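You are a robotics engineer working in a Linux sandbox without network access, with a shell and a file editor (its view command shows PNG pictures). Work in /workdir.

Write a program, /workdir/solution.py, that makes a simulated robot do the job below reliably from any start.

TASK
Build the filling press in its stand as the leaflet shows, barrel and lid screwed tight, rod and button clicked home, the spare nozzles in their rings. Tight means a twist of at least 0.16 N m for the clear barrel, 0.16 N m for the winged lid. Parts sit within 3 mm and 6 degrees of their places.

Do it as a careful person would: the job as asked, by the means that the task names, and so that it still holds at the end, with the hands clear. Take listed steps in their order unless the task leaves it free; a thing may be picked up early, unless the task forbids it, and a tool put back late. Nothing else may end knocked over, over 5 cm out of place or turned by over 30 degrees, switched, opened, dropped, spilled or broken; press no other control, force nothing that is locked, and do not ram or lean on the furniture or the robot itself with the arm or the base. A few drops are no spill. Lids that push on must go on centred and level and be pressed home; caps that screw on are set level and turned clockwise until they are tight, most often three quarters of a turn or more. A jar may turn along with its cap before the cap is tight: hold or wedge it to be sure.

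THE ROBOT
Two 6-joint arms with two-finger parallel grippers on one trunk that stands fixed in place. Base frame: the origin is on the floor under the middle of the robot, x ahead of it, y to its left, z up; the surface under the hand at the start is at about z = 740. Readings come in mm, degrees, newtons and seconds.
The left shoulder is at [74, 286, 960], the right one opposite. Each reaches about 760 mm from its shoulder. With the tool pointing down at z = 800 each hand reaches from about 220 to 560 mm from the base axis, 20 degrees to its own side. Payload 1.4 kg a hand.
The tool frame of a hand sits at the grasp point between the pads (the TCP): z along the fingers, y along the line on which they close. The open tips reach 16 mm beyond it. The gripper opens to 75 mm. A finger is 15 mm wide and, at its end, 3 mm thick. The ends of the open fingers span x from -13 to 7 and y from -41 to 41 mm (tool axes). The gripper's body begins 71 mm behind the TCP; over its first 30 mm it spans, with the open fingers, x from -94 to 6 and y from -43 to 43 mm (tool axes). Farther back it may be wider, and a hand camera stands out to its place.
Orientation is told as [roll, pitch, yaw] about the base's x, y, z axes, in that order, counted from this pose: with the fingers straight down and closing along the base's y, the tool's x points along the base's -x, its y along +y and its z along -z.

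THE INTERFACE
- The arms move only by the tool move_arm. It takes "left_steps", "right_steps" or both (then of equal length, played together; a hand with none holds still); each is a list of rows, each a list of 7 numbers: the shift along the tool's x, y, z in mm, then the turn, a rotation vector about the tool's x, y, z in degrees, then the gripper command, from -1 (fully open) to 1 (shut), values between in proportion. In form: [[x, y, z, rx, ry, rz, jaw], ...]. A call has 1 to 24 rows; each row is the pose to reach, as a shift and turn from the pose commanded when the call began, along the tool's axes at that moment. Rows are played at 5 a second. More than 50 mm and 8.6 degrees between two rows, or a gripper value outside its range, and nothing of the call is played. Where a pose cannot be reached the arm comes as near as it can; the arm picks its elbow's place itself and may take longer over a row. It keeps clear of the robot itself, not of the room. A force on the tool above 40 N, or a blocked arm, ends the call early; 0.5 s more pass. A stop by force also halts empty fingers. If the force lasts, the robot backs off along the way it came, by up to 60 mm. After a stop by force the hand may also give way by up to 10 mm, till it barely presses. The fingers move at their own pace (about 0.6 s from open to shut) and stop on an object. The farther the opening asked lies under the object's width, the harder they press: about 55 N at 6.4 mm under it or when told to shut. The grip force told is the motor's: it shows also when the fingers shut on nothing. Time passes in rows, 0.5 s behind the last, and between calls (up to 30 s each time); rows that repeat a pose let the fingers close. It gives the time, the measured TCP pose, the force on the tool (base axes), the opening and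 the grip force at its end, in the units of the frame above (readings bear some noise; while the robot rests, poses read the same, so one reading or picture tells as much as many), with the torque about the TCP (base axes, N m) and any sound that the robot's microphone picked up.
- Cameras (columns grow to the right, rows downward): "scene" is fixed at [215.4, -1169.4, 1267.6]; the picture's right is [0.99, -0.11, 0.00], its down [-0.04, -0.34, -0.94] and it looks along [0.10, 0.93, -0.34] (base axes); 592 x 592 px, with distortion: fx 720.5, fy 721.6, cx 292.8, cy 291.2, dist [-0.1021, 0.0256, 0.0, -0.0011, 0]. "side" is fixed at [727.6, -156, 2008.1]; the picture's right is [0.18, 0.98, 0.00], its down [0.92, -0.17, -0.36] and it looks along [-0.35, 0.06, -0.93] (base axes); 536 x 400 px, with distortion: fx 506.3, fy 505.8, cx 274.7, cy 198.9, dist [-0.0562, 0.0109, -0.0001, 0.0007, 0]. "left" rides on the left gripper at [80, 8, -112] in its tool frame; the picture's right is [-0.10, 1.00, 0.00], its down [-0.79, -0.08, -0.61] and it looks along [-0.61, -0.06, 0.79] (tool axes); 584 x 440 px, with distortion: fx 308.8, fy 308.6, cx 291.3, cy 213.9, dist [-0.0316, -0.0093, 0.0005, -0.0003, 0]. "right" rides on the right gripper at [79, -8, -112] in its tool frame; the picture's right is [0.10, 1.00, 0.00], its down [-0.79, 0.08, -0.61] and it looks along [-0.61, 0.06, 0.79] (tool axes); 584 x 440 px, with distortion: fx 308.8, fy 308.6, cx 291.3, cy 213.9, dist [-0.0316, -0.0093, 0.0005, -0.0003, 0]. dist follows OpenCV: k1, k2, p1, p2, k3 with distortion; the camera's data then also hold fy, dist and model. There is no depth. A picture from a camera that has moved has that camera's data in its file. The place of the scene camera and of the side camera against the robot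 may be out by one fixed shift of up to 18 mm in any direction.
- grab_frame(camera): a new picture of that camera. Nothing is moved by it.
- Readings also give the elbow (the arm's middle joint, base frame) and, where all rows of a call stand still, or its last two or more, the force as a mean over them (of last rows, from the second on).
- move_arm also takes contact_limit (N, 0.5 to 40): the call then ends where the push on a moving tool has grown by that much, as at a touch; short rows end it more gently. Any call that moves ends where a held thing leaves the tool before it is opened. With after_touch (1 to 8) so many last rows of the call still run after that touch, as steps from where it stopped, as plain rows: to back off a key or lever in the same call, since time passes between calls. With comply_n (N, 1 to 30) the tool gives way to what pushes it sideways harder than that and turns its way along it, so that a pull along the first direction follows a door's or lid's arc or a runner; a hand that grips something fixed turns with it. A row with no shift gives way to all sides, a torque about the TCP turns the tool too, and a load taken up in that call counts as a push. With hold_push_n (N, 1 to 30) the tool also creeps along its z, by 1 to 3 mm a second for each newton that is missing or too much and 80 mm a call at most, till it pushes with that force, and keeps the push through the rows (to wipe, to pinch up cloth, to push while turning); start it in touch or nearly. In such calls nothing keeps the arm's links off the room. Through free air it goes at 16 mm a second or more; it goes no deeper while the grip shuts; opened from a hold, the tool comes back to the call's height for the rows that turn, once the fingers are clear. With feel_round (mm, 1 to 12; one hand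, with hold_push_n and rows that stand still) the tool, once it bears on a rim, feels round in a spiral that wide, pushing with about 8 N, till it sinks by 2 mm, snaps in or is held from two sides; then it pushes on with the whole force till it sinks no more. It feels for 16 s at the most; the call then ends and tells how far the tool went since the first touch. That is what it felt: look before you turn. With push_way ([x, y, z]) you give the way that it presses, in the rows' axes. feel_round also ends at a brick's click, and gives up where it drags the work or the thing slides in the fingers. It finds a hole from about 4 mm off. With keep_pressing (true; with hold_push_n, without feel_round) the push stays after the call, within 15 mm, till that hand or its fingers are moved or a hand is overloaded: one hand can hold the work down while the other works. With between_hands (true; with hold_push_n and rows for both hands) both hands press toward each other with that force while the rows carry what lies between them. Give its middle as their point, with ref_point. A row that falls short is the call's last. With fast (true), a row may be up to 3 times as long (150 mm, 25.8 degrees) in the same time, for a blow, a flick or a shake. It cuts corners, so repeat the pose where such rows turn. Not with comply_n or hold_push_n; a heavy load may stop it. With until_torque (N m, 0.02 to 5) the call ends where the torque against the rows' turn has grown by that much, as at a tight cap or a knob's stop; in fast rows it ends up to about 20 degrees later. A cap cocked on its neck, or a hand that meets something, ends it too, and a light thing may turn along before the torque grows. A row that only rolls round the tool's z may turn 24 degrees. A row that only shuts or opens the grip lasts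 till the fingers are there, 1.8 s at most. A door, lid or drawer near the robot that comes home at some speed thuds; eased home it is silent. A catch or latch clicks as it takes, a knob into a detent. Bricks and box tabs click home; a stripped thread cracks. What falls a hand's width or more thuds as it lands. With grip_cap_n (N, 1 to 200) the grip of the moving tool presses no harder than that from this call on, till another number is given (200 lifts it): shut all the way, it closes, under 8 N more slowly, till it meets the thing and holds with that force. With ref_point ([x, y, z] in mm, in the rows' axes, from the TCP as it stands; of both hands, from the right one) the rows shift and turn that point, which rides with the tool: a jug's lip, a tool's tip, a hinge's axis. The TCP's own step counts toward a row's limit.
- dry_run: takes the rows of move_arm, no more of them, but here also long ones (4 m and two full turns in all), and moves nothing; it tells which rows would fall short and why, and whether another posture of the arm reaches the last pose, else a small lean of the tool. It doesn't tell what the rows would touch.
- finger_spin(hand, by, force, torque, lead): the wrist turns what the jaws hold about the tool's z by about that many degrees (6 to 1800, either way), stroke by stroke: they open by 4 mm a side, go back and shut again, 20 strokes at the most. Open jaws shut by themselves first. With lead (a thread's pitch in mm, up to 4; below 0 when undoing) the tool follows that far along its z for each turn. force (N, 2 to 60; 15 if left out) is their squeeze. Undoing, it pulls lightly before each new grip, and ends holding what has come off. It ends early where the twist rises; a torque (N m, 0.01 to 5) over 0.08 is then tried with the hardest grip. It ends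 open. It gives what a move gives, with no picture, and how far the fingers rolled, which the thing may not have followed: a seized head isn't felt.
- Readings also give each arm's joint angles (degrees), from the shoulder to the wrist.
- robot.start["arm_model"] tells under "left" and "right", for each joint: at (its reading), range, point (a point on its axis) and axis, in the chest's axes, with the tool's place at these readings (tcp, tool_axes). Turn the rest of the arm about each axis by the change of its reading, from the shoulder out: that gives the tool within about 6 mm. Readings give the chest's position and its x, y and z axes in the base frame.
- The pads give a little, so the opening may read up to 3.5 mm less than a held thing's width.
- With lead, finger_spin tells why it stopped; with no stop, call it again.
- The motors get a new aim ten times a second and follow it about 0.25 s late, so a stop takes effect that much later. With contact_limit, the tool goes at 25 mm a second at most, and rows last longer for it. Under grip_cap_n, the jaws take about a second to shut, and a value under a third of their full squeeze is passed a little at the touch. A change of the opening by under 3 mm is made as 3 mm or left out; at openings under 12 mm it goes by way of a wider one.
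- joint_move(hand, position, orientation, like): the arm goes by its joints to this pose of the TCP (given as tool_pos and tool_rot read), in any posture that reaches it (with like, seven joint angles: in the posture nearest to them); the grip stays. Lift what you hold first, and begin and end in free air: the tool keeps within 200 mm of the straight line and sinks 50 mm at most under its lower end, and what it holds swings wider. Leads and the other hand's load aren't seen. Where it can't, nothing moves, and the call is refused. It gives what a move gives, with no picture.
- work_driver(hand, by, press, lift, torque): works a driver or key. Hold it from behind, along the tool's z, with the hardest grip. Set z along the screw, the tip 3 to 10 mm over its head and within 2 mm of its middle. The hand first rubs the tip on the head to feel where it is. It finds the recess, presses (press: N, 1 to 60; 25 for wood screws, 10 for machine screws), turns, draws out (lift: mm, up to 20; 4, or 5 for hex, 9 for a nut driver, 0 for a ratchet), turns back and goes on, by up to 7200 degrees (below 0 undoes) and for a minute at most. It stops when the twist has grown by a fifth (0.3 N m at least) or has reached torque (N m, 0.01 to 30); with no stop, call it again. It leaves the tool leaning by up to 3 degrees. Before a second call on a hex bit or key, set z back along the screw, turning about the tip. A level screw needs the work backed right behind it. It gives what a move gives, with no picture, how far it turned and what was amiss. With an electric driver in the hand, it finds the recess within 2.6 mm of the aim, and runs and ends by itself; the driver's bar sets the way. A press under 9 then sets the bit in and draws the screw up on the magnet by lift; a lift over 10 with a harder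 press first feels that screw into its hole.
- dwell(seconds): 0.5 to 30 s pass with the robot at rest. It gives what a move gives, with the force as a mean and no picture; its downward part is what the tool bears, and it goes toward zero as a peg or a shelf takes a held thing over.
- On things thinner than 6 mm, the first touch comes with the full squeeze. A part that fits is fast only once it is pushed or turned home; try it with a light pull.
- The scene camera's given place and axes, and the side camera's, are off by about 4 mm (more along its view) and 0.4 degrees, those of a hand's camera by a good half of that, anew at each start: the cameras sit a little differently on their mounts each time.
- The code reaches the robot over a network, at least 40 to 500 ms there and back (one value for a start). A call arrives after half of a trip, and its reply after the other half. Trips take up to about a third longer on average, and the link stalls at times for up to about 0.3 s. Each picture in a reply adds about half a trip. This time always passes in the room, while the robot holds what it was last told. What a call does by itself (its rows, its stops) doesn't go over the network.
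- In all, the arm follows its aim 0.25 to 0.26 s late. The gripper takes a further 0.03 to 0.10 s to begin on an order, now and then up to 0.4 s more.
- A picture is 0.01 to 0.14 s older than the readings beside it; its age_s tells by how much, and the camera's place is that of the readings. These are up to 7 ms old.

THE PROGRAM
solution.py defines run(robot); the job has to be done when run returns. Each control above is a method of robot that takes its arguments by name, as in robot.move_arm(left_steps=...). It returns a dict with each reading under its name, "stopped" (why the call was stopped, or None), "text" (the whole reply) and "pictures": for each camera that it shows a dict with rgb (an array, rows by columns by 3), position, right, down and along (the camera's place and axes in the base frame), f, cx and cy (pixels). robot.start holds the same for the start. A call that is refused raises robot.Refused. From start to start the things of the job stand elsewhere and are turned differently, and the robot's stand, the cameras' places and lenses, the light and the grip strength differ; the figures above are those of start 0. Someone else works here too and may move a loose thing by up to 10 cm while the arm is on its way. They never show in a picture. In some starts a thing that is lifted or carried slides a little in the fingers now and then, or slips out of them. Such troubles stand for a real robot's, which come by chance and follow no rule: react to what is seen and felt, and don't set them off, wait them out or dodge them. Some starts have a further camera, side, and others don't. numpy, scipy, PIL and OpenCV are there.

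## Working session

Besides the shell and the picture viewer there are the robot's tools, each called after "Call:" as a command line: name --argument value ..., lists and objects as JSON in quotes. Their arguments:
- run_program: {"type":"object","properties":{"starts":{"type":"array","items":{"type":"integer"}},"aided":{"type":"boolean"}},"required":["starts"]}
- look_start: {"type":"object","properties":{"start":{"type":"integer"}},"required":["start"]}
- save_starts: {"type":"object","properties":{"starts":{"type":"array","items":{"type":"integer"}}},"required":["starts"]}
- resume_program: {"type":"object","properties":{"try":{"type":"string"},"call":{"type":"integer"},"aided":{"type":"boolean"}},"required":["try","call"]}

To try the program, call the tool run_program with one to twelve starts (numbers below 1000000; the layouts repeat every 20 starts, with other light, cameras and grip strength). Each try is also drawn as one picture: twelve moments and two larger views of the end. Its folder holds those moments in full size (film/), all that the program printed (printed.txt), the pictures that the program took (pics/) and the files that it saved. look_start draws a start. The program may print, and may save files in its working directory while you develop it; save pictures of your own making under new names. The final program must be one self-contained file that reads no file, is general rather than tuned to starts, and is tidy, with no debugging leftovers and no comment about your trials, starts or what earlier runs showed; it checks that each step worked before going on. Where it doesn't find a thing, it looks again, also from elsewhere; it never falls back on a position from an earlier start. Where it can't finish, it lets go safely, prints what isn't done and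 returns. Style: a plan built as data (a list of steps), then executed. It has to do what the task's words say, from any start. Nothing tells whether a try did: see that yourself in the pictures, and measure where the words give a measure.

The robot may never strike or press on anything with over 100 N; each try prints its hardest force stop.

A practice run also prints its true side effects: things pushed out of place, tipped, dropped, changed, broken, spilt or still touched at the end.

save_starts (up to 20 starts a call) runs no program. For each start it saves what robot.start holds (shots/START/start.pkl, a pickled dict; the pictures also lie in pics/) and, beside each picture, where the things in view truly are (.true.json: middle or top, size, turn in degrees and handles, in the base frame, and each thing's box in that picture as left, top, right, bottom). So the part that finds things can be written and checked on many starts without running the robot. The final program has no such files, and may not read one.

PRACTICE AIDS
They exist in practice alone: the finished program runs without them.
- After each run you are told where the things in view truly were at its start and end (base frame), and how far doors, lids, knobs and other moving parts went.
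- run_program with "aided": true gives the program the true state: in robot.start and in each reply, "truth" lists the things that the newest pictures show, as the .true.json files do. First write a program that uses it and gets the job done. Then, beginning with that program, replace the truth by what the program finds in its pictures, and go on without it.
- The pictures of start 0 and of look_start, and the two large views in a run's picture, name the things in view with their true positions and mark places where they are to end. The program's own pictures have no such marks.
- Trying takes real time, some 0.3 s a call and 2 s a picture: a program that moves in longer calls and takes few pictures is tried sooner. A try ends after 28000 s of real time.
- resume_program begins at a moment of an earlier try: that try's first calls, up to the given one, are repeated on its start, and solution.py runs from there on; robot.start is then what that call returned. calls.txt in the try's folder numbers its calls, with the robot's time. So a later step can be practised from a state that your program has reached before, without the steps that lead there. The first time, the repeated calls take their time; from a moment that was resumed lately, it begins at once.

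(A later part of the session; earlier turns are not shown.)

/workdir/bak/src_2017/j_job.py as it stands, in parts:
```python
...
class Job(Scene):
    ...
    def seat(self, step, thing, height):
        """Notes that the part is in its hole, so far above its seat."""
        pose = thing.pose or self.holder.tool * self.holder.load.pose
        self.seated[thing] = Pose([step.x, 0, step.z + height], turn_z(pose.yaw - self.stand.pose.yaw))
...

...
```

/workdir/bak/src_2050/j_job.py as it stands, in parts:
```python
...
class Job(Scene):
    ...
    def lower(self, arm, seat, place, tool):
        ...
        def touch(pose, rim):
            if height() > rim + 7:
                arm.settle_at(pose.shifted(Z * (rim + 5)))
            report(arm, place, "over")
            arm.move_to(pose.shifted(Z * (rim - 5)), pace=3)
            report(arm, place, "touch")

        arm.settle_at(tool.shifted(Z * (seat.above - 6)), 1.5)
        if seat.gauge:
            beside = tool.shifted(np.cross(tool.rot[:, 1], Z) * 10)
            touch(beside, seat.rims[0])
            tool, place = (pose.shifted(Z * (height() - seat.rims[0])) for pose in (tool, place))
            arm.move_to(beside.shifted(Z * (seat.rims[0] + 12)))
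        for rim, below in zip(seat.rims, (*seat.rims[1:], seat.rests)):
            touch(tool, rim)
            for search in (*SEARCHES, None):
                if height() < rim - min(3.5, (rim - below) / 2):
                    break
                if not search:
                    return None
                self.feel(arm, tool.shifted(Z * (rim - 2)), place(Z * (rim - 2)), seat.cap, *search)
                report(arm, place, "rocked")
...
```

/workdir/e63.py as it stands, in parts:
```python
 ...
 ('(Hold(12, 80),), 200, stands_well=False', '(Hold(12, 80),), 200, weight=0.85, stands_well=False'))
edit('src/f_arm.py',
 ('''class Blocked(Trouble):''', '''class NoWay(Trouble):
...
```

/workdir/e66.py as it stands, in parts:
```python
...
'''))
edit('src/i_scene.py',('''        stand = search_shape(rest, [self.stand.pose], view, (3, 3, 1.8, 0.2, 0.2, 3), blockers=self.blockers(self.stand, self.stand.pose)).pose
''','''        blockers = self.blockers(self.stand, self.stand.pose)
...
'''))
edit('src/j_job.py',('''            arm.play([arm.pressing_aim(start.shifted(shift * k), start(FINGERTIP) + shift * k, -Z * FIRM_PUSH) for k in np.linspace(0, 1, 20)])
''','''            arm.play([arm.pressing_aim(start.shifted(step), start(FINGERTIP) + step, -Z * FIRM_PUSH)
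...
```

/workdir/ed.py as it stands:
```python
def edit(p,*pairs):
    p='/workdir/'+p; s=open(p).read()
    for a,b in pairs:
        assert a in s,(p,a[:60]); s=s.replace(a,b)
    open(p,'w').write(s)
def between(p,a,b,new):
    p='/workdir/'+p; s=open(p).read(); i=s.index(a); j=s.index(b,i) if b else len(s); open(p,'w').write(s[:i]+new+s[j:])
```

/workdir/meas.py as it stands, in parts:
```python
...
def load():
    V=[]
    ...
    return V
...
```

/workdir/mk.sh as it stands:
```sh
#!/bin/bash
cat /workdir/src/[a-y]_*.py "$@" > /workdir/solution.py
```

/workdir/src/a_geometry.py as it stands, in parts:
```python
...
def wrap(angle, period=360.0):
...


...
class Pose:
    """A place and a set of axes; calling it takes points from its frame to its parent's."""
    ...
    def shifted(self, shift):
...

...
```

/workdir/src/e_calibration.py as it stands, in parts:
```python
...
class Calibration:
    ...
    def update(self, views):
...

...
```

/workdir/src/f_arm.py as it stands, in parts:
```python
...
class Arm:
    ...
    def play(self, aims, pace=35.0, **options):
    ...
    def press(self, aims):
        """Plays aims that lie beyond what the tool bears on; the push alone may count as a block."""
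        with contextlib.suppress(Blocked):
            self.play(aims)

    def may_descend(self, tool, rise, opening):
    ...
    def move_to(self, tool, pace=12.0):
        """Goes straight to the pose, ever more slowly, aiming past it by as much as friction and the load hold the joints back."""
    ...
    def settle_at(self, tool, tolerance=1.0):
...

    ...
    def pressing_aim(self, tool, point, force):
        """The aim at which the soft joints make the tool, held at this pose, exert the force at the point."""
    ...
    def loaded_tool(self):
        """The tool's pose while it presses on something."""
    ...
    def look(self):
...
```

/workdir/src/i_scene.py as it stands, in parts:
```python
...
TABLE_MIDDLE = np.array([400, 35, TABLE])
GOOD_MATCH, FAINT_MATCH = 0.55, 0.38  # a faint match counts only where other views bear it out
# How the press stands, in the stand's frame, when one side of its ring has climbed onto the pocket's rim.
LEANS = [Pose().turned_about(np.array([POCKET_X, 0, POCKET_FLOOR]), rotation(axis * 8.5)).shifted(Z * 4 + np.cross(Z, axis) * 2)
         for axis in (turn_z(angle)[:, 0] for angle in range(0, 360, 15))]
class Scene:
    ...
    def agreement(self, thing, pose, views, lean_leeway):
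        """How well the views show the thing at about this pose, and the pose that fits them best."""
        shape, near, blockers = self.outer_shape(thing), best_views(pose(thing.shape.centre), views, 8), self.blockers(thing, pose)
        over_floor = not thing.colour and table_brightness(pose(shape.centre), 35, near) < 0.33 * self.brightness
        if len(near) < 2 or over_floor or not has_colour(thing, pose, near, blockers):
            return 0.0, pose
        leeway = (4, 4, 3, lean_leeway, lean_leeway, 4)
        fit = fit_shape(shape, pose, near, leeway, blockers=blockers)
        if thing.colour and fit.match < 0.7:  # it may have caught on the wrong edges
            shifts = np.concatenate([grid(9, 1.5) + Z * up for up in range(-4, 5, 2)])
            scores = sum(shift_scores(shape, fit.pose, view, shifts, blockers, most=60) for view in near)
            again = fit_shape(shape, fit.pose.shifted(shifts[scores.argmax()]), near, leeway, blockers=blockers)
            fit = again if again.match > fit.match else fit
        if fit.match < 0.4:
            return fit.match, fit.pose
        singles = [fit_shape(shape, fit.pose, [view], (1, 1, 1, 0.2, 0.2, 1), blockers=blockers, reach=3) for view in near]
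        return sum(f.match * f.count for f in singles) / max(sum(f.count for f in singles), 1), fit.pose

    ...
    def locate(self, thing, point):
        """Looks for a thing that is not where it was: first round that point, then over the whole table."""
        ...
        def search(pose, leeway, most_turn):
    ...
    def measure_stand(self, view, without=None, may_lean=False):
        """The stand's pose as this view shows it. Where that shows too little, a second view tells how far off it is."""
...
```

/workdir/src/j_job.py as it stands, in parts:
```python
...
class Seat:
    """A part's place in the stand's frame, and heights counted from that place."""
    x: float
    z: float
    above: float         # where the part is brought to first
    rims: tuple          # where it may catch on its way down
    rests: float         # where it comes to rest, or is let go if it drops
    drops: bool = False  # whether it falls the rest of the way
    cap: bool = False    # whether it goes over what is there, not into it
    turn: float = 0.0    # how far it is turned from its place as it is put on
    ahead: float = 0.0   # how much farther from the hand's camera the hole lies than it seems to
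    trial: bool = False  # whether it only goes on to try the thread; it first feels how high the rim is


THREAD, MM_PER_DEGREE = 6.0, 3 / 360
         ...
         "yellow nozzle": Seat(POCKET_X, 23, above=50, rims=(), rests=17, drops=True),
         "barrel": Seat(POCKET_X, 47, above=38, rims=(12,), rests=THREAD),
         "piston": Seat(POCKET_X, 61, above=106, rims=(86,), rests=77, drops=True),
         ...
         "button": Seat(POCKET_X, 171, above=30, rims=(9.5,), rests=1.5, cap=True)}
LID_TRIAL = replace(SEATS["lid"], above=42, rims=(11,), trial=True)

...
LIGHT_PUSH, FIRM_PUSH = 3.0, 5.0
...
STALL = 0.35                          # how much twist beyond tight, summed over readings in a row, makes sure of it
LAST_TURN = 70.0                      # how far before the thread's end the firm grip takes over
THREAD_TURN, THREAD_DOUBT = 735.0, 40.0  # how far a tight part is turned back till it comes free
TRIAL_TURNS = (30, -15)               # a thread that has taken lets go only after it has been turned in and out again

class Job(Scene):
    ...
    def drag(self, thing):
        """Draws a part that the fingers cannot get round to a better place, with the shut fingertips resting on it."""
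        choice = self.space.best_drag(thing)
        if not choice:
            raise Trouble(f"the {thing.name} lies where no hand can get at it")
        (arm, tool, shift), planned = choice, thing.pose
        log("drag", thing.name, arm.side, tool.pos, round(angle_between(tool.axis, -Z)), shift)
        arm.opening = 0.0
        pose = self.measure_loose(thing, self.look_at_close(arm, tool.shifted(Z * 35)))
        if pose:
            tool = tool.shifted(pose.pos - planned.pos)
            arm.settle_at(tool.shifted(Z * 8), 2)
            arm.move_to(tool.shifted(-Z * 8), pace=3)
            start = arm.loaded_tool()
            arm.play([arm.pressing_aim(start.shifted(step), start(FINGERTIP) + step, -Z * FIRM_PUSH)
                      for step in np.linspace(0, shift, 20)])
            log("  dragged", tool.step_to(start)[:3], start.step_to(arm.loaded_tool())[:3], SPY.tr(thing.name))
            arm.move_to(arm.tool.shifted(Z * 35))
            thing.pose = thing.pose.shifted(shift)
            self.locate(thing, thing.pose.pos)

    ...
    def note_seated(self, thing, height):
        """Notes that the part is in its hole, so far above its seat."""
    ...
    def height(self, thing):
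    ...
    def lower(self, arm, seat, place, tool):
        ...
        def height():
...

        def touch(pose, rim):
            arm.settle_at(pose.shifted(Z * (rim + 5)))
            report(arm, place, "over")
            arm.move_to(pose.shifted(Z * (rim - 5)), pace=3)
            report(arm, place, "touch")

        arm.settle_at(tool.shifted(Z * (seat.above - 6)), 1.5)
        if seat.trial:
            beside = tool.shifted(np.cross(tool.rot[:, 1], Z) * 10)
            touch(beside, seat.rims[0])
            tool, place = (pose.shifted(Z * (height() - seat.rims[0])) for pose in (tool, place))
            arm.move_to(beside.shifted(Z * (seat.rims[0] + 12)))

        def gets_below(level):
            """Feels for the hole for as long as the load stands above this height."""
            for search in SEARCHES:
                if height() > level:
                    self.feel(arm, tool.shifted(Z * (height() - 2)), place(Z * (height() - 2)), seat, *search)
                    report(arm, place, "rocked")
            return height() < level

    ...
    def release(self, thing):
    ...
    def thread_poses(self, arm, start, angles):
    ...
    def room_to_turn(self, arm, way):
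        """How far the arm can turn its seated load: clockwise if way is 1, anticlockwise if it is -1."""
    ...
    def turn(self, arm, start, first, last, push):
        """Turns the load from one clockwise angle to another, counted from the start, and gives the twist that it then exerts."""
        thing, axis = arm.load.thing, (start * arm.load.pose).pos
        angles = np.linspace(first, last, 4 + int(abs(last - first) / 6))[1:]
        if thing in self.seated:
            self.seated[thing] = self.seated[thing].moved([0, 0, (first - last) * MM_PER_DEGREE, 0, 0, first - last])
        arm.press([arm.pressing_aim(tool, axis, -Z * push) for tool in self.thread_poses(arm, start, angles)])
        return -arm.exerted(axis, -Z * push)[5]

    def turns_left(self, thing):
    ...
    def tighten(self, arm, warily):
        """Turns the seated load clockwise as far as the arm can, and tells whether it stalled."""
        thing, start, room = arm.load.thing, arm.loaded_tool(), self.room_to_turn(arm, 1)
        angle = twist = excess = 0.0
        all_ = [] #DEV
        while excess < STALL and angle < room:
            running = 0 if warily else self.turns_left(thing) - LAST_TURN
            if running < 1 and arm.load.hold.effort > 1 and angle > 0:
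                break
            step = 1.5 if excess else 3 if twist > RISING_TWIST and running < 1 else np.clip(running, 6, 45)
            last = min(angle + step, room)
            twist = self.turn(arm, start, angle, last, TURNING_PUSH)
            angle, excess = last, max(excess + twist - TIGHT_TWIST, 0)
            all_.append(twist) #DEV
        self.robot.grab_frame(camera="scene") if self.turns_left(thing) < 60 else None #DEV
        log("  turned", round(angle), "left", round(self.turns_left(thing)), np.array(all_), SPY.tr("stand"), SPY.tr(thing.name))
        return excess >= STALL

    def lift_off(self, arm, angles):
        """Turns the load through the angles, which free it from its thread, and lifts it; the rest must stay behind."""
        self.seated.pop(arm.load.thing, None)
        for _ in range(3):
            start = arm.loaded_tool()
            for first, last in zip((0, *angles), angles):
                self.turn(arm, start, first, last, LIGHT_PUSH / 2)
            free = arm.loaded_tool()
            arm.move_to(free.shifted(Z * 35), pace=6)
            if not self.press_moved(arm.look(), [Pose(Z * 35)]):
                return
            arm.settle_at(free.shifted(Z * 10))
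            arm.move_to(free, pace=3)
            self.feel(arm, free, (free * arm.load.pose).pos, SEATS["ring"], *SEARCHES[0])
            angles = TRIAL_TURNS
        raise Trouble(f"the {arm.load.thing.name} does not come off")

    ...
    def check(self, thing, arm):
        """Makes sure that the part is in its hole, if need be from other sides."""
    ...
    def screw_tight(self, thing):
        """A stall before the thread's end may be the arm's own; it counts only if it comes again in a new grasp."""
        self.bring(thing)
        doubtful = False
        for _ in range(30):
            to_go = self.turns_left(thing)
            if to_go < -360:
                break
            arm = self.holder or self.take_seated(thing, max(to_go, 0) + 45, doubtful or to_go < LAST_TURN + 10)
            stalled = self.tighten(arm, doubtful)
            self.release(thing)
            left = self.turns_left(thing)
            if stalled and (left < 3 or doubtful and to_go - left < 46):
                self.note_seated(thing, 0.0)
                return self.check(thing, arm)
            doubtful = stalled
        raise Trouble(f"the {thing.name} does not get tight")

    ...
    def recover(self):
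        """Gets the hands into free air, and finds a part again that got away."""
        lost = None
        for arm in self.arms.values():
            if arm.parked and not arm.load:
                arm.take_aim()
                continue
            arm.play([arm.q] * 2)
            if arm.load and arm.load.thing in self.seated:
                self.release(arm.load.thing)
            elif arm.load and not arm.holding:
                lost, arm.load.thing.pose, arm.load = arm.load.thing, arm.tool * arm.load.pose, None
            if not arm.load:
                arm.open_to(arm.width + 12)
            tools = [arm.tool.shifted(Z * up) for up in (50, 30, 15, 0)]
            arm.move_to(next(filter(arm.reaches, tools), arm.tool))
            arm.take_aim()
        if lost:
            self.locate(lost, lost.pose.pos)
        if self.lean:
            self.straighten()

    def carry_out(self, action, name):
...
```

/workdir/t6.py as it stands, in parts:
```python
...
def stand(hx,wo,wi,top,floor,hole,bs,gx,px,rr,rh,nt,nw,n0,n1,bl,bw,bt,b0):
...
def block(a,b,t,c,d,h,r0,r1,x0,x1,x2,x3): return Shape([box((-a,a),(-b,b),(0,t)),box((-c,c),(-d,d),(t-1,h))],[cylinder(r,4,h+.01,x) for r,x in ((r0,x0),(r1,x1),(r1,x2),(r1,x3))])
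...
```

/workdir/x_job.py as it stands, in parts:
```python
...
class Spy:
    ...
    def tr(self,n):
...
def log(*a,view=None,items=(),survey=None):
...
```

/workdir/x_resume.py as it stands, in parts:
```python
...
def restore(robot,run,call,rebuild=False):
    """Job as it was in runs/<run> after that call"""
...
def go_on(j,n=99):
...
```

```bash
cd /workdir && cat > t83.py <<'E'
import glob,re
D=[]
for f in sorted(glob.glob('runs/0[5-7]*_start*/log.txt')):
    step=None; ev=[]
    for l in open(f):
        if '=====' in l: step=l.split()[-2:]; ev=[]
        if step and step[1]=='barrel':
            if 'slid?' in l or 'wider' in l: ev.append(re.sub(' +',' ',l.strip())[:60])
            m=re.search(r'down at \[(.*?)\]',l)
            if m:
                z=float(m.group(1).split()[2]); D.append(z)
                if ev or abs(z-6)>1.6: print(f[5:-8],l.split()[0],z,ev)
                ev=[]
import numpy as np; print(len(D),np.mean(D),np.std(D),np.sort(D))
E
python3 t83.py | cut -c1-260; cat x_resume.py; grep -n "class Tube" -A28 src/b_shapes.py
```

```text
052_start25 251 6.0 ['215 wider 0.48 0.53 [-16.95 -0.57 14.57 0.14 -14.08 -0.5 ]', '220 wider 0.65 0.63 [ 2.06 0.6 0.09 -0.05 -2.37 0.31]', '237 slid? 0.77 0.66 [-1.81 -0.27 1.41 -0.8 0.4 0.61]']
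052_start26 254 7.2 ['222 wider 0.65 0.65 [ 1.96 -0.5 0.11 0.39 0.88 0.9 ]', '227 wider 0.79 0.61 [ 2.07 -0.33 4.77 0.25 2.52 -0.19]', '242 wider 0.62 0.63 [-0.24 -0.45 -0.19 0.56 -0.07 -0.33]', '246 wider 0.63 0.63 [ 0.76 -0.11 -0.16 0.09 0.4 0.16]']
052_start26 604 7.0 ['571 slid? 0.49 0.53 [-0.89 -0.15 -3.73 1.26 1.23 0.08]', '571 wider 0.39 0.53 [-14.81 -1.72 16.15 0.1 -14.67 -0.36]', '576 wider 0.66 0.6 [-7.08 0.92 7.43 -0.07 -7.41 0.36]', '592 wider 0.66 0.66 [-0.15 -0.22 0.67 0.39 -0.1 -0.25]', '596 
052_start28 229 7.9 []
052_start30 231 6.8 ['199 wider 0.58 0.5 [-13.55 0.65 11.8 -0.02 -10. 0.07]', '224 wider 0.74 0.67 [-0.04 0.13 0.47 -0.1 0.19 0.18]']
052_start30 590 8.5 ['505 wider 0.61 0.62 [-1.35 0.78 -0.34 0.08 0.58 -0.51]', '510 wider 0.36 0.53 [ 2.05 -1.22 -12.91 -0.23 -25.12 0.84]', '555 wider 0.46 0.59 [ 5.46 1.07 -12.03 -0.08 9.64 0.46]', '560 wider 0.59 0.64 [ 5.76 1.3 -15.32 -0.07 12.5 0.65]']
052_start32 263 7.1 ['231 wider 0.4 0.65 [-13.28 0.2 11.13 -0.01 -13.29 0.04]', '252 slid? 0.8 0.69 [-0.36 -0.01 -6.72 -0.3 0.33 0.28]']
052_start35 666 7.1 ['633 wider 0.51 0.67 [ -3.44 -1.45 -4.05 0.11 -13.53 -0.36]', '648 slid? 0.63 0.74 [ 1.16 -1.34 -14.4 -0.53 0.28 -0.52]', '653 slid? 0.78 0.8 [ 0.73 0.92 -8.32 -0.63 0.27 0.25]']
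058_start36 229 7.9 ['195 wider 0.49 0.63 [-16.41 1.47 15.42 -0.16 -14.26 0.55]']
058_start36 498 7.8 ['446 slid? 0.54 0.6 [ -1.22 2.07 -10.81 -1.46 -0.24 -0.17]', '446 wider 0.47 0.6 [ 1.45 -0.5 -7.57 0.12 -12.74 -0.44]', '465 slid? 0.65 0.77 [ -0.39 0.08 -14.51 1.43 0.2 -0.03]']
058_start37 231 6.9 ['195 wider 0.48 0.58 [-16.14 -1.4 13.73 -0.18 -12.05 0.64]', '200 wider 0.66 0.66 [ 0.01 0.1 0.17 -0.03 -1.11 0.07]', '217 wider 0.68 0.67 [ 1.19 -0.28 0.41 0.04 0.24 -0.05]']
058_start37 584 6.0 ['529 slid? 0.61 0.47 [ 0.21 1.89 -10.9 -0.9 -0.43 -0.74]', '529 wider 0.52 0.61 [ 0.29 0.06 -6.14 0.25 -11.31 -0.9 ]', '549 wider 0.46 0.59 [-12.57 -1.77 13.69 0.25 -12.26 -0.89]', '574 wider 0.62 0.63 [-0.54 -0.11 1.22 -0.03 -2.74 -0.09]'
058_start38 235 6.3 ['220 slid? 0.71 0.39 [ -1.13 -0.68 -13.36 0.01 -0.05 0.01]']
058_start39 254 7.5 ['221 slid? 0.43 0.55 [ 0.6 -0.18 -2.65 -0.27 -0.25 -0.12]', '221 wider 0.52 0.55 [ 1.23 1.43 -1.45 -0.23 0.99 0.87]']
058_start39 600 7.4 ['519 wider 0.61 0.6 [-0.6 0. 0.82 0.01 0.88 -0.03]', '523 wider 0.46 0.48 [ -0.19 -0.92 -7.28 0.26 -16.09 -0.91]', '563 wider 0.52 0.52 [ 1.21 -0.97 -0.03 0.12 0.09 -0.44]', '568 wider 0.56 0.58 [-6.56 0.67 7.45 -0.2 -5.5 0.86]']
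058_start45 262 6.3 ['224 wider 0.4 0.52 [-14.16 -1.22 11.6 0.18 -12.69 -0.61]', '229 wider 0.66 0.66 [ 2.54 0.8 -0.26 0.05 -2.37 -0.14]', '253 wider 0.67 0.66 [-0.35 -0.37 1.93 -0.02 -1.66 -0.1 ]']
058_start55 641 7.3 ['607 wider 0.45 0.66 [ 1.05 -0.4 -7.49 0.14 -14.5 -0.49]', '622 slid? 0.67 0.69 [ 1.42 -1.08 -10.55 0.33 0.16 -0.22]']
060_start60 302 8.0 ['271 wider 0.62 0.6 [ 1.31 1.88 1.24 -0.39 0.48 -0.84]', '295 wider 0.64 0.6 [-2.81 0.65 1.07 -0.44 -2.22 0.27]']
060_start61 423 6.9 ['385 wider 0.63 0.63 [ 1.72 -0.78 1.52 -0.19 0.95 -0.33]', '390 wider 0.73 0.59 [ 3.94 -0.88 5.48 0.63 3.82 0.16]']
060_start66 491 7.9 ['464 wider 0.71 0.65 [ 2.39 -1.27 4.04 0.47 2.48 0.46]']
060_start66 839 8.0 ['784 slid? 0.64 0.62 [ 0.65 0.56 -3.76 -1.27 -0.48 0.24]', '784 wider 0.58 0.62 [ 3.1 0.18 8.65 -0.06 10.06 0.39]', '789 wider 0.59 0.52 [-2.36 -0.16 3.93 0.03 6.57 0.55]', '805 slid? 0.44 0.54 [ 0.57 -0.18 -5.22 0.64 -0.1 0.19]', '805 wid
060_start69 432 8.1 []
060_start69 719 8.8 ['687 wider 0.49 0.6 [-16.09 -0.03 14.66 -0.1 -16.64 0.31]', '692 slid? 0.69 0.61 [ 0.99 0.61 -2.79 1.44 -1.55 0.05]']
061_start70 309 7.3 ['236 wider 0.52 0.58 [-14.95 -0.14 11. -0.07 -13.18 0.24]', '274 wider 0.55 0.65 [ 5.9 0.86 -7.32 0. 4.15 -0.01]', '279 wider 0.62 0.68 [ 5.14 0.33 -6.55 -0.09 5.49 -0.04]']
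061_start70 699 6.3 ['635 wider 0.63 0.66 [ 1.5 0.11 -0.4 -0.09 -0.66 0.53]', '640 slid? 0.54 0.46 [ 1.61 -0.43 -3.28 -0.26 -0.38 -0.05]', '640 wider 0.37 0.54 [ -0.73 -1.5 -11.26 -0.03 -24.12 0.04]', '670 wider 0.64 0.62 [ 0.53 -1.39 0.57 0.37 0.52 0.78]']
061_start72 350 7.8 ['253 wider 0.46 0.64 [-11.77 -0.58 10.87 0.1 -12.9 -0.34]']
061_start74 268 6.7 ['235 wider 0.63 0.64 [ 0.27 0.64 -0.4 -0.04 -0.09 -0.07]']
061_start74 642 7.6 ['587 wider 0.72 0.63 [-0.08 1.14 -1.42 0.01 -4.65 -0.05]', '592 wider 0.38 0.55 [ 1.73 -1.43 -8.02 -0.1 -13.87 0.4 ]', '609 wider 0.6 0.59 [ 0.03 0.96 -1.05 0.02 -1.32 -0.08]']
062_start49 263 8.6 ['201 wider 0.57 0.66 [ 2.11 -0.18 4.1 -0.09 3.33 -0.32]', '237 wider 0.69 0.64 [-4.51 0.09 0.48 -0.03 -3.46 0. ]', '253 wider 0.61 0.6 [-0.3 -0.08 -0.09 0.08 -0.17 -0.03]']
062_start49 573 8.2 ['508 wider 0.49 0.57 [-12.14 0.16 11.5 -0.06 -10.35 0.21]', '513 wider 0.71 0.67 [-7.19 -0.3 9.59 0.19 -9.44 -0.73]', '551 wider 0.63 0.66 [-4.65 0.79 1.29 -0.51 -2.84 0.28]', '565 slid? 0.61 0.63 [ 0.64 -0.23 -0.45 -0.24 -0.15 0.06]', '56
062_start50 228 7.4 ['196 slid? 0.5 0.65 [ 0.12 -1.59 1.93 0.89 0.04 -0.39]', '196 wider 0.55 0.65 [-14.38 -1.79 11.36 0.23 -10.63 -0.87]', '221 wider 0.66 0.65 [ 0.28 0.22 0. -0.06 0.21 0.16]']
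062_start50 578 7.4 ['504 wider 0.65 0.66 [ 0.42 -0.39 -0.34 -0.08 -0.66 -0.22]', '545 wider 0.44 0.64 [-12.48 -0.42 12.95 -0. -11.83 0.01]', '550 wider 0.66 0.66 [-0.05 -1.1 0.36 0.07 -1.3 -0.28]', '570 wider 0.68 0.68 [ 0.15 0.03 -0.01 -0.03 0.12 0.05]']
062_start51 355 5.4 ['226 wider 0.78 0.6 [ 4.6 0.14 5.5 -0. 4.18 -0.19]', '252 wider 0.72 0.56 [ 0.96 0.39 -11.06 0.1 9.08 -0.16]', '256 slid? 0.48 0.33 [ 0.67 -0.94 -6.21 -0.55 -0.56 -0.07]', '256 wider 0.7 0.48 [-1.04 -0.36 10.95 -0.08 -9.26 0.15]', '272 wid
062_start52 237 7.3 ['202 wider 0.36 0.53 [-12.74 0.22 11.07 0.13 -12.28 -0.46]', '206 wider 0.56 0.66 [-17.41 -1.32 20.14 0.04 -19.32 -0.14]']
062_start54 230 7.8 ['201 wider 0.61 0.6 [ -8.1 -0.18 9.6 -0.08 -10.37 0.38]']
062_start56 236 8.0 ['202 slid? 0.62 0.64 [ 0.16 -0.02 -1.78 -0.79 0.59 0.3 ]', '202 wider 0.53 0.64 [-11.86 0.68 11.68 0.03 -11.99 -0.12]']
062_start56 499 7.4 ['450 slid? 0.61 0.59 [ -0.43 2.46 -11.69 -1.23 -0.21 -0.18]', '450 wider 0.51 0.59 [ 0.73 0.51 -7.13 -0.01 -12.99 0.03]']
062_start57 233 7.9 ['197 slid? 0.5 0.56 [-0. -1.68 -7.4 1.11 -0.78 0.27]', '197 wider 0.42 0.56 [-11.82 0.15 11.65 -0.01 -11.62 0.02]', '202 wider 0.76 0.63 [ 0.17 -0.07 6.92 -0.08 -3.97 0.34]', '226 slid? 0.62 0.65 [-0.34 0.46 -1.66 -0.01 -0.4 -0.15]', '226 
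062_start57 581 7.1 ['525 slid? 0.65 0.76 [ 0.34 0.03 -2.62 -0.23 0.41 -0.13]', '529 slid? 0.58 0.58 [ 0.32 1.95 -11.67 -1.3 -0.1 0.12]', '529 wider 0.6 0.58 [ 0.14 -0.08 -5.37 0.18 -11.8 -0.63]', '545 wider 0.48 0.58 [ -9.57 0.87 9.66 0.01 -12.4 -0.03]', '571
064_start58 237 7.5 ['223 wider 0.61 0.62 [-0.16 -0.29 -1.1 -0.06 -0.08 0.08]']
064_start59 224 8.0 ['192 slid? 0.57 0.59 [-0. -0.78 -3.32 -0.78 -0.8 -0.3 ]', '192 wider 0.6 0.59 [ 2.95 0.18 -3.75 -0.05 2.2 0.18]', '197 wider 0.59 0.65 [-3.18 0.61 3.32 -0.15 -2.52 0.44]']
064_start59 549 7.1 ['491 slid? 0.65 0.65 [ 0.12 -0.03 -0.72 0.95 -0.3 -0.15]', '491 wider 0.67 0.65 [ 2.22 0.35 -0.59 0.11 -3.29 -0.4 ]', '495 slid? 0.59 0.58 [ 0.4 0.78 0.49 -0.33 -0.15 -0.31]', '495 wider 0.45 0.58 [ 0.94 -1.42 -7.63 0.13 -14.35 -0.46]', '5
064_start65 252 6.3 ['218 wider 0.49 0.61 [-11.78 -0.09 9.28 0.37 -12.91 -1.25]', '223 wider 0.66 0.62 [ 1.71 0.5 -1.32 0.02 -0.88 -0.11]']
064_start68 283 8.8 ['249 slid? 0.57 0.76 [ 1.07 0.98 -16.22 -0.02 0.53 -1.02]', '254 slid? 0.78 0.76 [ 0.66 0.11 -10.48 0.27 -1.02 0.33]']
064_start73 231 7.6 ['198 wider 0.62 0.65 [-0.48 -0.26 0.96 -0.02 0.97 0.02]']
064_start76 230 7.8 ['197 wider 0.46 0.61 [-16.29 1.08 15.72 -0.03 -15.8 0.09]', '222 wider 0.63 0.64 [ 0.32 0.14 0.19 -0.03 0.27 0.04]']
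064_start76 615 8.0 ['465 slid? 0.49 0.51 [ -0.08 2.52 -11.35 -1.29 -0.36 -0.6 ]', '465 wider 0.42 0.51 [ -0.03 0.45 -5.73 -0.01 -12.89 0.1 ]', '579 slid? 0.69 0.64 [ -0.34 0. -15.4 1.08 0.44 -0.61]']
065_start75 679 6.7 ['592 wider 0.49 0.62 [ -0.4 -1.28 -3.43 -0.01 -11.2 0.06]', '642 wider 0.58 0.58 [ 0.94 0.98 -1.09 0.01 0.13 -0.05]', '647 slid? 0.74 0.62 [ 0.02 3.01 -1.41 0.85 -0.1 -0.23]']
065_start77 227 6.3 ['195 wider 0.46 0.6 [-15.23 -0.84 12.94 0.03 -12.3 -0.12]', '200 wider 0.56 0.6 [ 2.2 0.02 0.62 -0.02 0.66 -0.17]']
065_start77 573 6.2 ['519 slid? 0.64 0.73 [ 0.63 0.35 -3.25 1.18 -0.1 -0.12]', '524 wider 0.5 0.61 [ -0.43 -0.26 -4.95 0.22 -11.44 -0.77]', '541 wider 0.47 0.49 [-12.26 -1.33 11.55 0.08 -12.01 -0.28]', '545 wider 0.61 0.66 [-7.8 1.21 8.71 -0.35 -9.26 1.37]']
065_start79 232 8.7 ['198 wider 0.58 0.58 [ 1.91 0.61 -2.82 -0.09 1.91 0.34]', '203 wider 0.64 0.65 [-0.26 0.68 0.09 -0.19 1.08 0.71]']
065_start79 558 8.3 ['501 wider 0.63 0.61 [ 2.23 0.4 0.54 0.05 -2.89 -0.2 ]', '505 wider 0.41 0.58 [ 1.32 -1.12 -7.78 0.17 -13.81 -0.6 ]', '529 slid? 0.53 0.78 [ 1.25 1.35 -15.86 1.28 -0.11 0.53]']
065_start80 337 7.6 ['311 wider 0.62 0.63 [ 0.49 -1.44 -1.25 0.33 0.01 0.97]']
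065_start81 227 8.5 ['194 wider 0.59 0.59 [ 1.35 -0.89 -1.08 0.05 0.13 0.13]', '199 wider 0.52 0.51 [-0.05 0.12 2.35 0.01 0.83 -0.08]']
065_start83 245 7.9 []
072_start124 311 5.0 ['292 slid? 0.63 0.68 [ -1.5 -0.1 -14.61 -1.81 2.45 0.42]', '292 wider 0.6 0.68 [-2.48 0.36 2.16 -0.09 -3.27 0.25]']
072_start144 414 5.5 ['395 wider 0.61 0.66 [-3.82 0.61 3.39 0.34 -4.31 -0.92]']
072_start164 318 7.6 ['275 wider 0.61 0.62 [0.69 0.15 1.14 0.03 0.83 0.28]', '296 slid? 0.6 0.8 [ -0.06 2.74 -16.75 -0.53 0.67 0.17]', '301 slid? 0.85 0.74 [ 0.25 -1.07 -7.25 -0.35 -0.24 0.14]']
072_start184 344 3.1 ['330 wider 0.62 0.62 [-7.43 1.58 5.25 0.04 -4.18 -0.1 ]', '335 slid? 0.75 0.64 [ 1. 0.27 -6.93 0.13 -0.45 -0.15]']
66 7.1409090909090915 1.077170433706147 [3.1 4.9 5.  5.2 5.3 5.4 5.5 5.8 6.  6.  6.  6.2 6.3 6.3 6.3 6.3 6.3 6.7
 6.7 6.8 6.9 6.9 7.  7.1 7.1 7.1 7.1 7.2 7.3 7.3 7.3 7.3 7.4 7.4 7.4 7.4
 7.4 7.5 7.5 7.6 7.6 7.6 7.6 7.8 7.8 7.8 7.8 7.9 7.9 7.9 7.9 7.9 8.  8.
 8.  8.  8.  8.1 8.2 8.3 8.5 8.5 8.6 8.7 8.8 8.8]
import glob,os
def restore(robot,run,call,rebuild=False):
    """Job as it was in runs/<run> after that call"""
    d='/workdir/runs/'+run; V,start,T=pickle.load(open(sorted(glob.glob(d+'/s[0-9]*.pkl'),key=lambda f:int(os.path.basename(f)[1:-4]))[0] if not os.path.exists(d+'/origin') else open(d+'/origin').read(),'rb'))
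    open('origin','w').write(open(d+'/origin').read() if os.path.exists(d+'/origin') else sorted(glob.glob(d+'/s[0-9]*.pkl'),key=lambda f:int(os.path.basename(f)[1:-4]))[0])
    V=[View(dict(pic,rgb=cv2.imdecode(png,1)),side,q,Pose(*cam),[(s,Pose(*p)) for s,p in zip([PALM,FINGERS[-1],FINGERS[1]],bl)]) for side,q,cam,bl,pic,png in V]
    spy=Spy(robot); now=spy.start; spy.start=start; j=Job(spy); spy.calls=call; spy.truth.update(T)
    for a in j.arms.values():
        if f'{a.side}_tool_pos' in now: a.note(now)
    P=lambda p:p and Pose(*p)
    if rebuild:
        lf,ta=j.look_from,Arm.take_aim; j.look_from=lambda places:V; Arm.take_aim=lambda s:None; j.survey(); del j.look_from; Arm.take_aim=ta
        for a in j.arms.values(): a.aim=a.q
        return j
    S=pickle.load(open(f'{d}/st{call}.pkl','rb')); j.calibration.values=S['values']; j.overview=V; j.brightness=table_brightness(TABLE_MIDDLE,120,V); j.calibration.update(V); spy.truth.update(S['truth'])
    for n,p in S['poses'].items(): j.things[n].pose=P(p)
    j.seated.update({j.things[n]:P(p) for n,p in S['seated'].items()})
    j.brought.update({j.things[n]:P(p) for n,p in S['brought'].items()}); j.to_do=S['to_do']; j.things['barrel'].top_known=S['top']
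    for s,(aim,op,load) in S['arms'].items():
        a=j.arms[s]; a.aim,a.opening=aim,op
        if f'{s}_tool_pos' not in now: a.note(spy.dwell(seconds=0.5))
        if load: t=j.things[load[0]]; a.load=Load(t,t.holds[load[1]] if isinstance(load[1],int) else Hold(*load[1]),P(load[2]),P(load[2]))
    j.space.leaflets=[Hull(c) for c in S['leaflets']]; j.space.known_table=Hull(S['table']); j.space.note_table()
    return j
def go_on(j,n=99):
    try:
        j.to_do=j.to_do[:n]; j.work(); j.stand_clear(); print('done',SPY.calls)
    except BaseException as e: log(traceback.format_exc()); print('FAILED',repr(e),SPY.calls)
55:class Tube(Lathe):
56-    """A clear tube, whose bore shows at the end that is nearer to the eye."""
57-
58-    def __init__(self, radius, bore, height):
59-        super().__init__([(0, 0), (radius, 0), (radius, height), (0, height)])
60-        self.bore, self.height = bore, height
61-
62-    def outline(self, eye):
63-        rim = circle_points(self.bore, self.height * (eye[2] > self.height / 2))
64-        return [*super().outline(eye), np.c_[rim, np.zeros((len(rim), 3))]]
65-
66-
67-class Hull:
68-    """A convex solid."""
69-
70-    def __init__(self, corners):
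71-        self.corners = np.array(corners, float)
72-        self.hull = ConvexHull(self.corners)
73-        self.planes = np.unique(self.hull.equations.round(5), axis=0)
74-
75-    def contains(self, p):
76-        return self.distance(p) < 0
77-
78-    def distance(self, p):
79-        return (p @ self.planes[:, :3].T + self.planes[:, 3]).max(-1)
80-
81-    def edges(self):
82-        hull, lines = self.hull, []
83-        for i, neighbours in enumerate(hull.neighbors):
```

```bash
cd /workdir && python3 - <<'E'
from ed import *
edit('src/f_arm.py',('''        """Plays aims that lie beyond what the tool bears on; the push alone may count as a block."""
        with contextlib.suppress(Blocked):
            self.play(aims)
''','''        """Plays aims that lie beyond what the tool bears on, and tells whether it got through: the push alone may count as a block."""
        try:
            self.play(aims)
        except Blocked:
            return False
        return True
'''))
edit('src/i_scene.py',('''/ max(sum(f.count for f in singles), 1), fit.pose''','''/ max(sum(f.count for f in singles), FEWEST_POINTS), fit.pose'''),
('''GOOD_MATCH, FAINT_MATCH = 0.55, 0.38  # a faint match counts only where other views bear it out
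''','''GOOD_MATCH, FAINT_MATCH = 0.55, 0.38  # a faint match counts only where other views bear it out
FEWEST_POINTS = 150                   # a match on fewer edge points than this may be chance
'''))
edit('src/j_job.py',
('''    trial: bool = False  # whether it only goes on to try the thread; it first feels how high the rim is
''','''    gauge: float = 0.0   # a rim beside the hole, on which it is first set down to feel how low it hangs
    trial: bool = False  # whether it only goes on to try the thread
'''),
('rims=(12,), rests=THREAD),','rims=(12,), rests=THREAD, gauge=14),'),
('rims=(11,), trial=True)','rims=(11,), gauge=11, trial=True)'),
('''LAST_TURN = 70.0                      # how far before the thread's end the firm grip takes over
''','''LAST_TURN = 70.0                      # how far before the thread's end the firm grip takes over
OVERRUN = 22.0                        # how far beyond it a part is turned between two looks at the stand
'''),
('''        def touch(pose, rim):
            arm.settle_at(pose.shifted(Z * (rim + 5)))
''','''        def touch(pose, rim, depth=5):
            arm.settle_at(pose.shifted(Z * (rim + 5)))
'''),
('arm.move_to(pose.shifted(Z * (rim - 5)), pace=3)','arm.move_to(pose.shifted(Z * (rim - depth)), pace=3)'),
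('''        if seat.trial:
            beside = tool.shifted(np.cross(tool.rot[:, 1], Z) * 10)
            touch(beside, seat.rims[0])
            tool, place = (pose.shifted(Z * (height() - seat.rims[0])) for pose in (tool, place))
            arm.move_to(beside.shifted(Z * (seat.rims[0] + 12)))
''','''        if seat.gauge:
            beside = tool.shifted(np.cross(tool.rot[:, 1], Z) * 10)
            touch(beside, seat.gauge, 5 if seat.cap else 11)
            tool, place, beside = (pose.shifted(Z * (height() - seat.gauge)) for pose in (tool, place, beside))
            arm.move_to(beside.shifted(Z * (seat.gauge + 12)))
'''),
('''        if not choice:
            raise''','''        if not choice:
            self.locate(thing, thing.pose.pos)
            raise'''),
('''        angles = np.linspace(first, last, 4 + int(abs(last - first) / 6))[1:]
''','''        tools = self.thread_poses(arm, start, np.linspace(first, last, 4 + int(abs(last - first) / 6))[1:])
'''),
('''        arm.press([arm.pressing_aim(tool, axis, -Z * push) for tool in self.thread_poses(arm, start, angles)])
''','''        while not arm.press([arm.pressing_aim(tool, axis, -Z * push) for tool in tools]) and push > LIGHT_PUSH:
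            tools, push = tools[-1:] * 2, push * 0.75
'''),
('''        thing, start, room = arm.load.thing, arm.loaded_tool(), self.room_to_turn(arm, 1)
''','''        thing, start = arm.load.thing, arm.loaded_tool()
        room = min(self.room_to_turn(arm, 1), max(self.turns_left(thing), 0) + OVERRUN)
'''),
('''    def lift_off(self''','''    def stand_follows(self, thing, arm, heading):
        """Whether the stand has turned from this heading along with the part, which takes more twist than a tight thread."""
        pose = thing.pose
        with contextlib.suppress(Trouble):  # a stand that has turned far is found again all the same
            self.measure_stand(arm.look(), thing, may_lean=True)
        thing.pose = pose
        self.note_seated(thing, self.height(thing))
        log("  follows", wrap(heading - self.stand.pose.yaw), SPY.tr("stand"))
        return wrap(heading - self.stand.pose.yaw) > 4

    def lift_off(self'''),
('''        doubtful = False
''','''        doubtful, heading = False, self.stand.pose.yaw
'''),
('''            if stalled and (left < 3 or doubtful and to_go - left < 46):
''','''            if stalled and (left < 3 or doubtful and to_go - left < 46) or left < -10 and self.stand_follows(thing, arm, heading):
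'''),
('''        lost = None
''','''        lost = missed = None
'''),
('''            if arm.load and arm.load.thing in self.seated:
                self.release(arm.load.thing)
            elif''','''            if arm.load and arm.load.thing in self.seated:
                missed = (arm.load.thing, arm) if arm.width < 5 else None
                self.release(arm.load.thing)
            elif'''),
('''            self.locate(lost, lost.pose.pos)
''','''            self.locate(lost, lost.pose.pos)
        if missed:
            self.check(*missed)
'''))
E
grep -n "def lower" -A22 src/j_job.py; python3 final.py; ./mk.sh x_job.py; ls runs/072_start144/st9*.pkl runs/072_start184/st3*.pkl | tr '\n' ' '
```

```text
260:    def lower(self, arm, seat, place, tool):
261-        """Lowers the load past each rim; tool is the pose that has it seated. Gives the height it gets to, or None if it sticks."""
262-        def height():
263-            return (place.inverse * arm.loaded_tool() * arm.load.pose).pos[2]
264-
265-        def touch(pose, rim, depth=5):
266-            arm.settle_at(pose.shifted(Z * (rim + 5)))
267-            report(arm, place, "over")
268-            arm.move_to(pose.shifted(Z * (rim - depth)), pace=3)
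269-            report(arm, place, "touch")
270-
271-        arm.settle_at(tool.shifted(Z * (seat.above - 6)), 1.5)
272-        if seat.gauge:
273-            beside = tool.shifted(np.cross(tool.rot[:, 1], Z) * 10)
274-            touch(beside, seat.gauge, 5 if seat.cap else 11)
275-            tool, place, beside = (pose.shifted(Z * (height() - seat.gauge)) for pose in (tool, place, beside))
276-            arm.move_to(beside.shifted(Z * (seat.gauge + 12)))
277-
278-        def gets_below(level):
279-            """Feels for the hole for as long as the load stands above this height."""
280-            for search in SEARCHES:
281-                if height() > level:
282-                    self.feel(arm, tool.shifted(Z * (height() - 2)), place(Z * (height() - 2)), seat, *search)
unbound set()
unused ['_', '__call__', '__mul__', 'click_home', 'run', 'screw_tight', 'set_in', 'try_thread', 'turn_over']
 unused in outline {'eye'}
2435 lines; long: []
runs/072_start144/st900.pkl runs/072_start144/st903.pkl runs/072_start144/st919.pkl runs/072_start144/st92.pkl runs/072_start144/st922.pkl runs/072_start144/st930.pkl runs/072_start144/st940.pkl runs/072_start144/st945.pkl runs/072_start144/st946.pkl runs/072_start144/st947.pkl runs/072_start144/st949.pkl runs/072_start144/st950.pkl runs/072_start144/st951.pkl runs/072_start144/st955.pkl runs/072_start144/st964.pkl runs/072_start144/st985.pkl runs/072_start144/st99.pkl runs/072_start144/st990.pkl runs/072_start144/st995.pkl runs/072_start144/st999.pkl runs/072_start184/st315.pkl runs/072_start184/st321.pkl runs/072_start184/st327.pkl runs/072_start184/st330.pkl runs/072_start184/st335.pkl runs/072_start184/st342.pkl runs/072_start184/st343.pkl runs/072_start184/st344.pkl runs/072_start184/st345.pkl runs/072_start184/st348.pkl runs/072_start184/st356.pkl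 runs/072_start184/st363.pkl runs/072_start184/st371.pkl runs/072_start184/st379.pkl runs/072_start184/st385.pkl runs/072_start184/st393.pkl 
```

```bash
cd /workdir && sed -n '919p' runs/072_start144/calls.txt; sed -n '335p' runs/072_start184/calls.txt; sed -n '586p' runs/072_start164/calls.txt; cat > x_r73.py <<'E'
def run(robot):
    t=robot.start.get('time_s',0)
    name,call,n=('072_start144',919,1) if t>1200 else ('072_start184',335,1)
    j=restore(robot,name,call); j.calibration.mounts.update({s:Pose(*m) for s,m in pickle.load(open(f'/workdir/runs/{name}/st{call}.pkl','rb'))['mounts'].items()})
    go_on(j,n)
E
./mk.sh x_job.py x_resume.py x_r73.py; grep -n "mounts" src/*.py | head
```

```text
919 1443.9 s grab_frame
335 541.2 s grab_frame
586 1011.5 s move_arm
src/e_calibration.py:68:        self.mounts, self.landmarks = {}, []
src/e_calibration.py:72:            self.mounts[side] = read_pose(start, side).inverse * Pose(picture["position"], axes)
src/e_calibration.py:90:        return self.mounts[side].moved(self.values[self.span(side)][10:])
```

```bash
cd /workdir && cat > x_r73.py <<'E'
def run(robot):
    t=robot.dwell(seconds=0.5)['time_s']
    name,call,n=('072_start144',919,1) if t>1200 else ('072_start184',335,1)
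    go_on(restore(robot,name,call),n)
E
./mk.sh x_job.py x_resume.py x_r73.py
```

```text
(no output)
```

Call:
resume_program --try "072_start184" --call 335 --aided true

```text
start 184: the program ran to its end; ended at 876 s after 222 calls; force stops 0; side effects: none; picture: runs/073_start184/film.png
truly, at the start (base frame, mm): press stand middle [667.0, 38.0, 765.0], turned -95.0 degrees; nozzle ring middle [768.0, -90.0, 747.0], turned 1.0 degrees; pink nozzle middle [521.0, 156.0, 759.0], turned -27.0 degrees; yellow nozzle middle [387.0, 374.0, 759.0], turned 121.0 degrees; green nozzle middle [401.0, -45.0, 759.0], turned -145.0 degrees; piston middle [583.0, 167.0, 751.0], turned -17.0 degrees; clear barrel middle [552.0, -180.0, 760.0], turned 178.0 degrees; plunger rod middle [406.0, 92.0, 798.0], turned -103.0 degrees; winged lid middle [545.0, 68.0, 751.0], turned 1.0 degrees; thumb button middle [429.0, -120.0, 752.0], turned -150.0 degrees; drying block middle [421.0, 156.0, 756.0], turned -103.0 degrees; green felt pen middle [497.0, 464.0, 758.0], turned -90.0 degrees; crank handle middle [397.0, 510.0, 756.0], turned -90.0 degrees; pen rest middle [497.0, 459.0, 749.0], turned -90.0 degrees
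truly, at the end (base frame, mm): press stand middle [667.0, 38.0, 765.0], turned -95.0 degrees; nozzle ring middle [670.0, 78.0, 791.0], turned 82.0 degrees; pink nozzle middle [662.0, -23.0, 779.0], turned -60.0 degrees; yellow nozzle middle [670.0, 78.0, 782.0], turned 37.0 degrees; green nozzle middle [665.0, 20.0, 779.0], turned -119.0 degrees; piston middle [583.0, 167.0, 751.0], turned -17.0 degrees; clear barrel middle [670.0, 78.0, 837.0], turned 122.0 degrees; plunger rod middle [406.0, 92.0, 798.0], turned -103.0 degrees; winged lid middle [545.0, 68.0, 751.0], turned 1.0 degrees; thumb button middle [429.0, -120.0, 752.0], turned -150.0 degrees; crank handle middle [397.0, 510.0, 756.0], turned -90.0 degrees; rubber chuck middle [397.0, 575.0, 750.0], turned -90.0 degrees; green felt pen middle [497.0, 464.0, 758.0], turned -90.0 degrees; pen rest middle [497.0, 459.0, 749.0], turned -90.0 degrees; small wheel middle [477.0, 575.0, 754.0], turned -90.0 degrees; drive wheel middle [452.0, 670.0, 753.0], turned -90.0 degrees
done 556
```

Call:
resume_program --try "072_start144" --call 919 --aided true

```text
start 144: the program ran to its end; ended at 1529 s after 61 calls; force stops 6, the hardest at 40 N; side effects: fp lid is still touched; picture: runs/074_start144/film.png
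truly, at the start (base frame, mm): press stand middle [667.0, 38.0, 765.0], turned -95.0 degrees; nozzle ring middle [768.0, -90.0, 747.0], turned 1.0 degrees; pink nozzle middle [521.0, 156.0, 759.0], turned -27.0 degrees; yellow nozzle middle [387.0, 374.0, 759.0], turned 121.0 degrees; green nozzle middle [401.0, -45.0, 759.0], turned -145.0 degrees; piston middle [583.0, 167.0, 751.0], turned -17.0 degrees; clear barrel middle [552.0, -180.0, 760.0], turned 178.0 degrees; plunger rod middle [406.0, 92.0, 798.0], turned -103.0 degrees; winged lid middle [545.0, 68.0, 751.0], turned 1.0 degrees; thumb button middle [429.0, -120.0, 752.0], turned -150.0 degrees; drying block middle [421.0, 156.0, 756.0], turned -103.0 degrees; green felt pen middle [497.0, 464.0, 758.0], turned -90.0 degrees; crank handle middle [397.0, 510.0, 756.0], turned -90.0 degrees; pen rest middle [497.0, 459.0, 749.0], turned -90.0 degrees
truly, at the end (base frame, mm): press stand middle [667.0, 38.0, 765.0], turned -95.0 degrees; nozzle ring middle [670.0, 78.0, 791.0], turned 82.0 degrees; pink nozzle middle [662.0, -23.0, 779.0], turned -62.0 degrees; yellow nozzle middle [670.0, 78.0, 782.0], turned 36.0 degrees; green nozzle middle [665.0, 19.0, 779.0], turned -118.0 degrees; piston middle [670.0, 79.0, 812.0], turned -3.0 degrees; clear barrel middle [670.0, 78.0, 837.0], turned 147.0 degrees; plunger rod middle [670.0, 79.0, 867.0], turned -73.0 degrees; winged lid middle [670.0, 78.0, 888.0], turned -82.0 degrees; thumb button middle [429.0, -120.0, 752.0], turned -150.0 degrees; leaflet middle [838.0, 184.0, 873.0], turned -88.0 degrees; crank handle middle [397.0, 510.0, 756.0], turned -90.0 degrees; drying block middle [420.0, 157.0, 756.0], turned -103.0 degrees; rubber chuck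 middle [397.0, 575.0, 750.0], turned -90.0 degrees; green felt pen middle [497.0, 464.0, 758.0], turned -90.0 degrees; pen rest middle [497.0, 459.0, 749.0], turned -90.0 degrees
lid: the right arm did not get there: stopped in row 2 (right hand): the force on the tool passed its limit at 40 N (the readings are from after the stop); the commanded pose is now the measured one
lid: the right arm did not get there: stopped in row 2 (right hand): the force on the tool passed its limit at 40 N (the readings are from after the stop); the commanded pose is now the measured one
lid: the right arm did not get there: stopped in row 3 (right hand): the force on the tool passed its limit at 40 N (the readings are from after the stop); the commanded pose is now the measured one
lid: the fingers did not get round the lid
lid: the right arm did not get there: stopped in row 3 (right hand): the force on the tool passed its limit at 40 N (the readings are from after the stop); the commanded pose is now the measured one
FAILED SystemExit('same trouble again') 979
```

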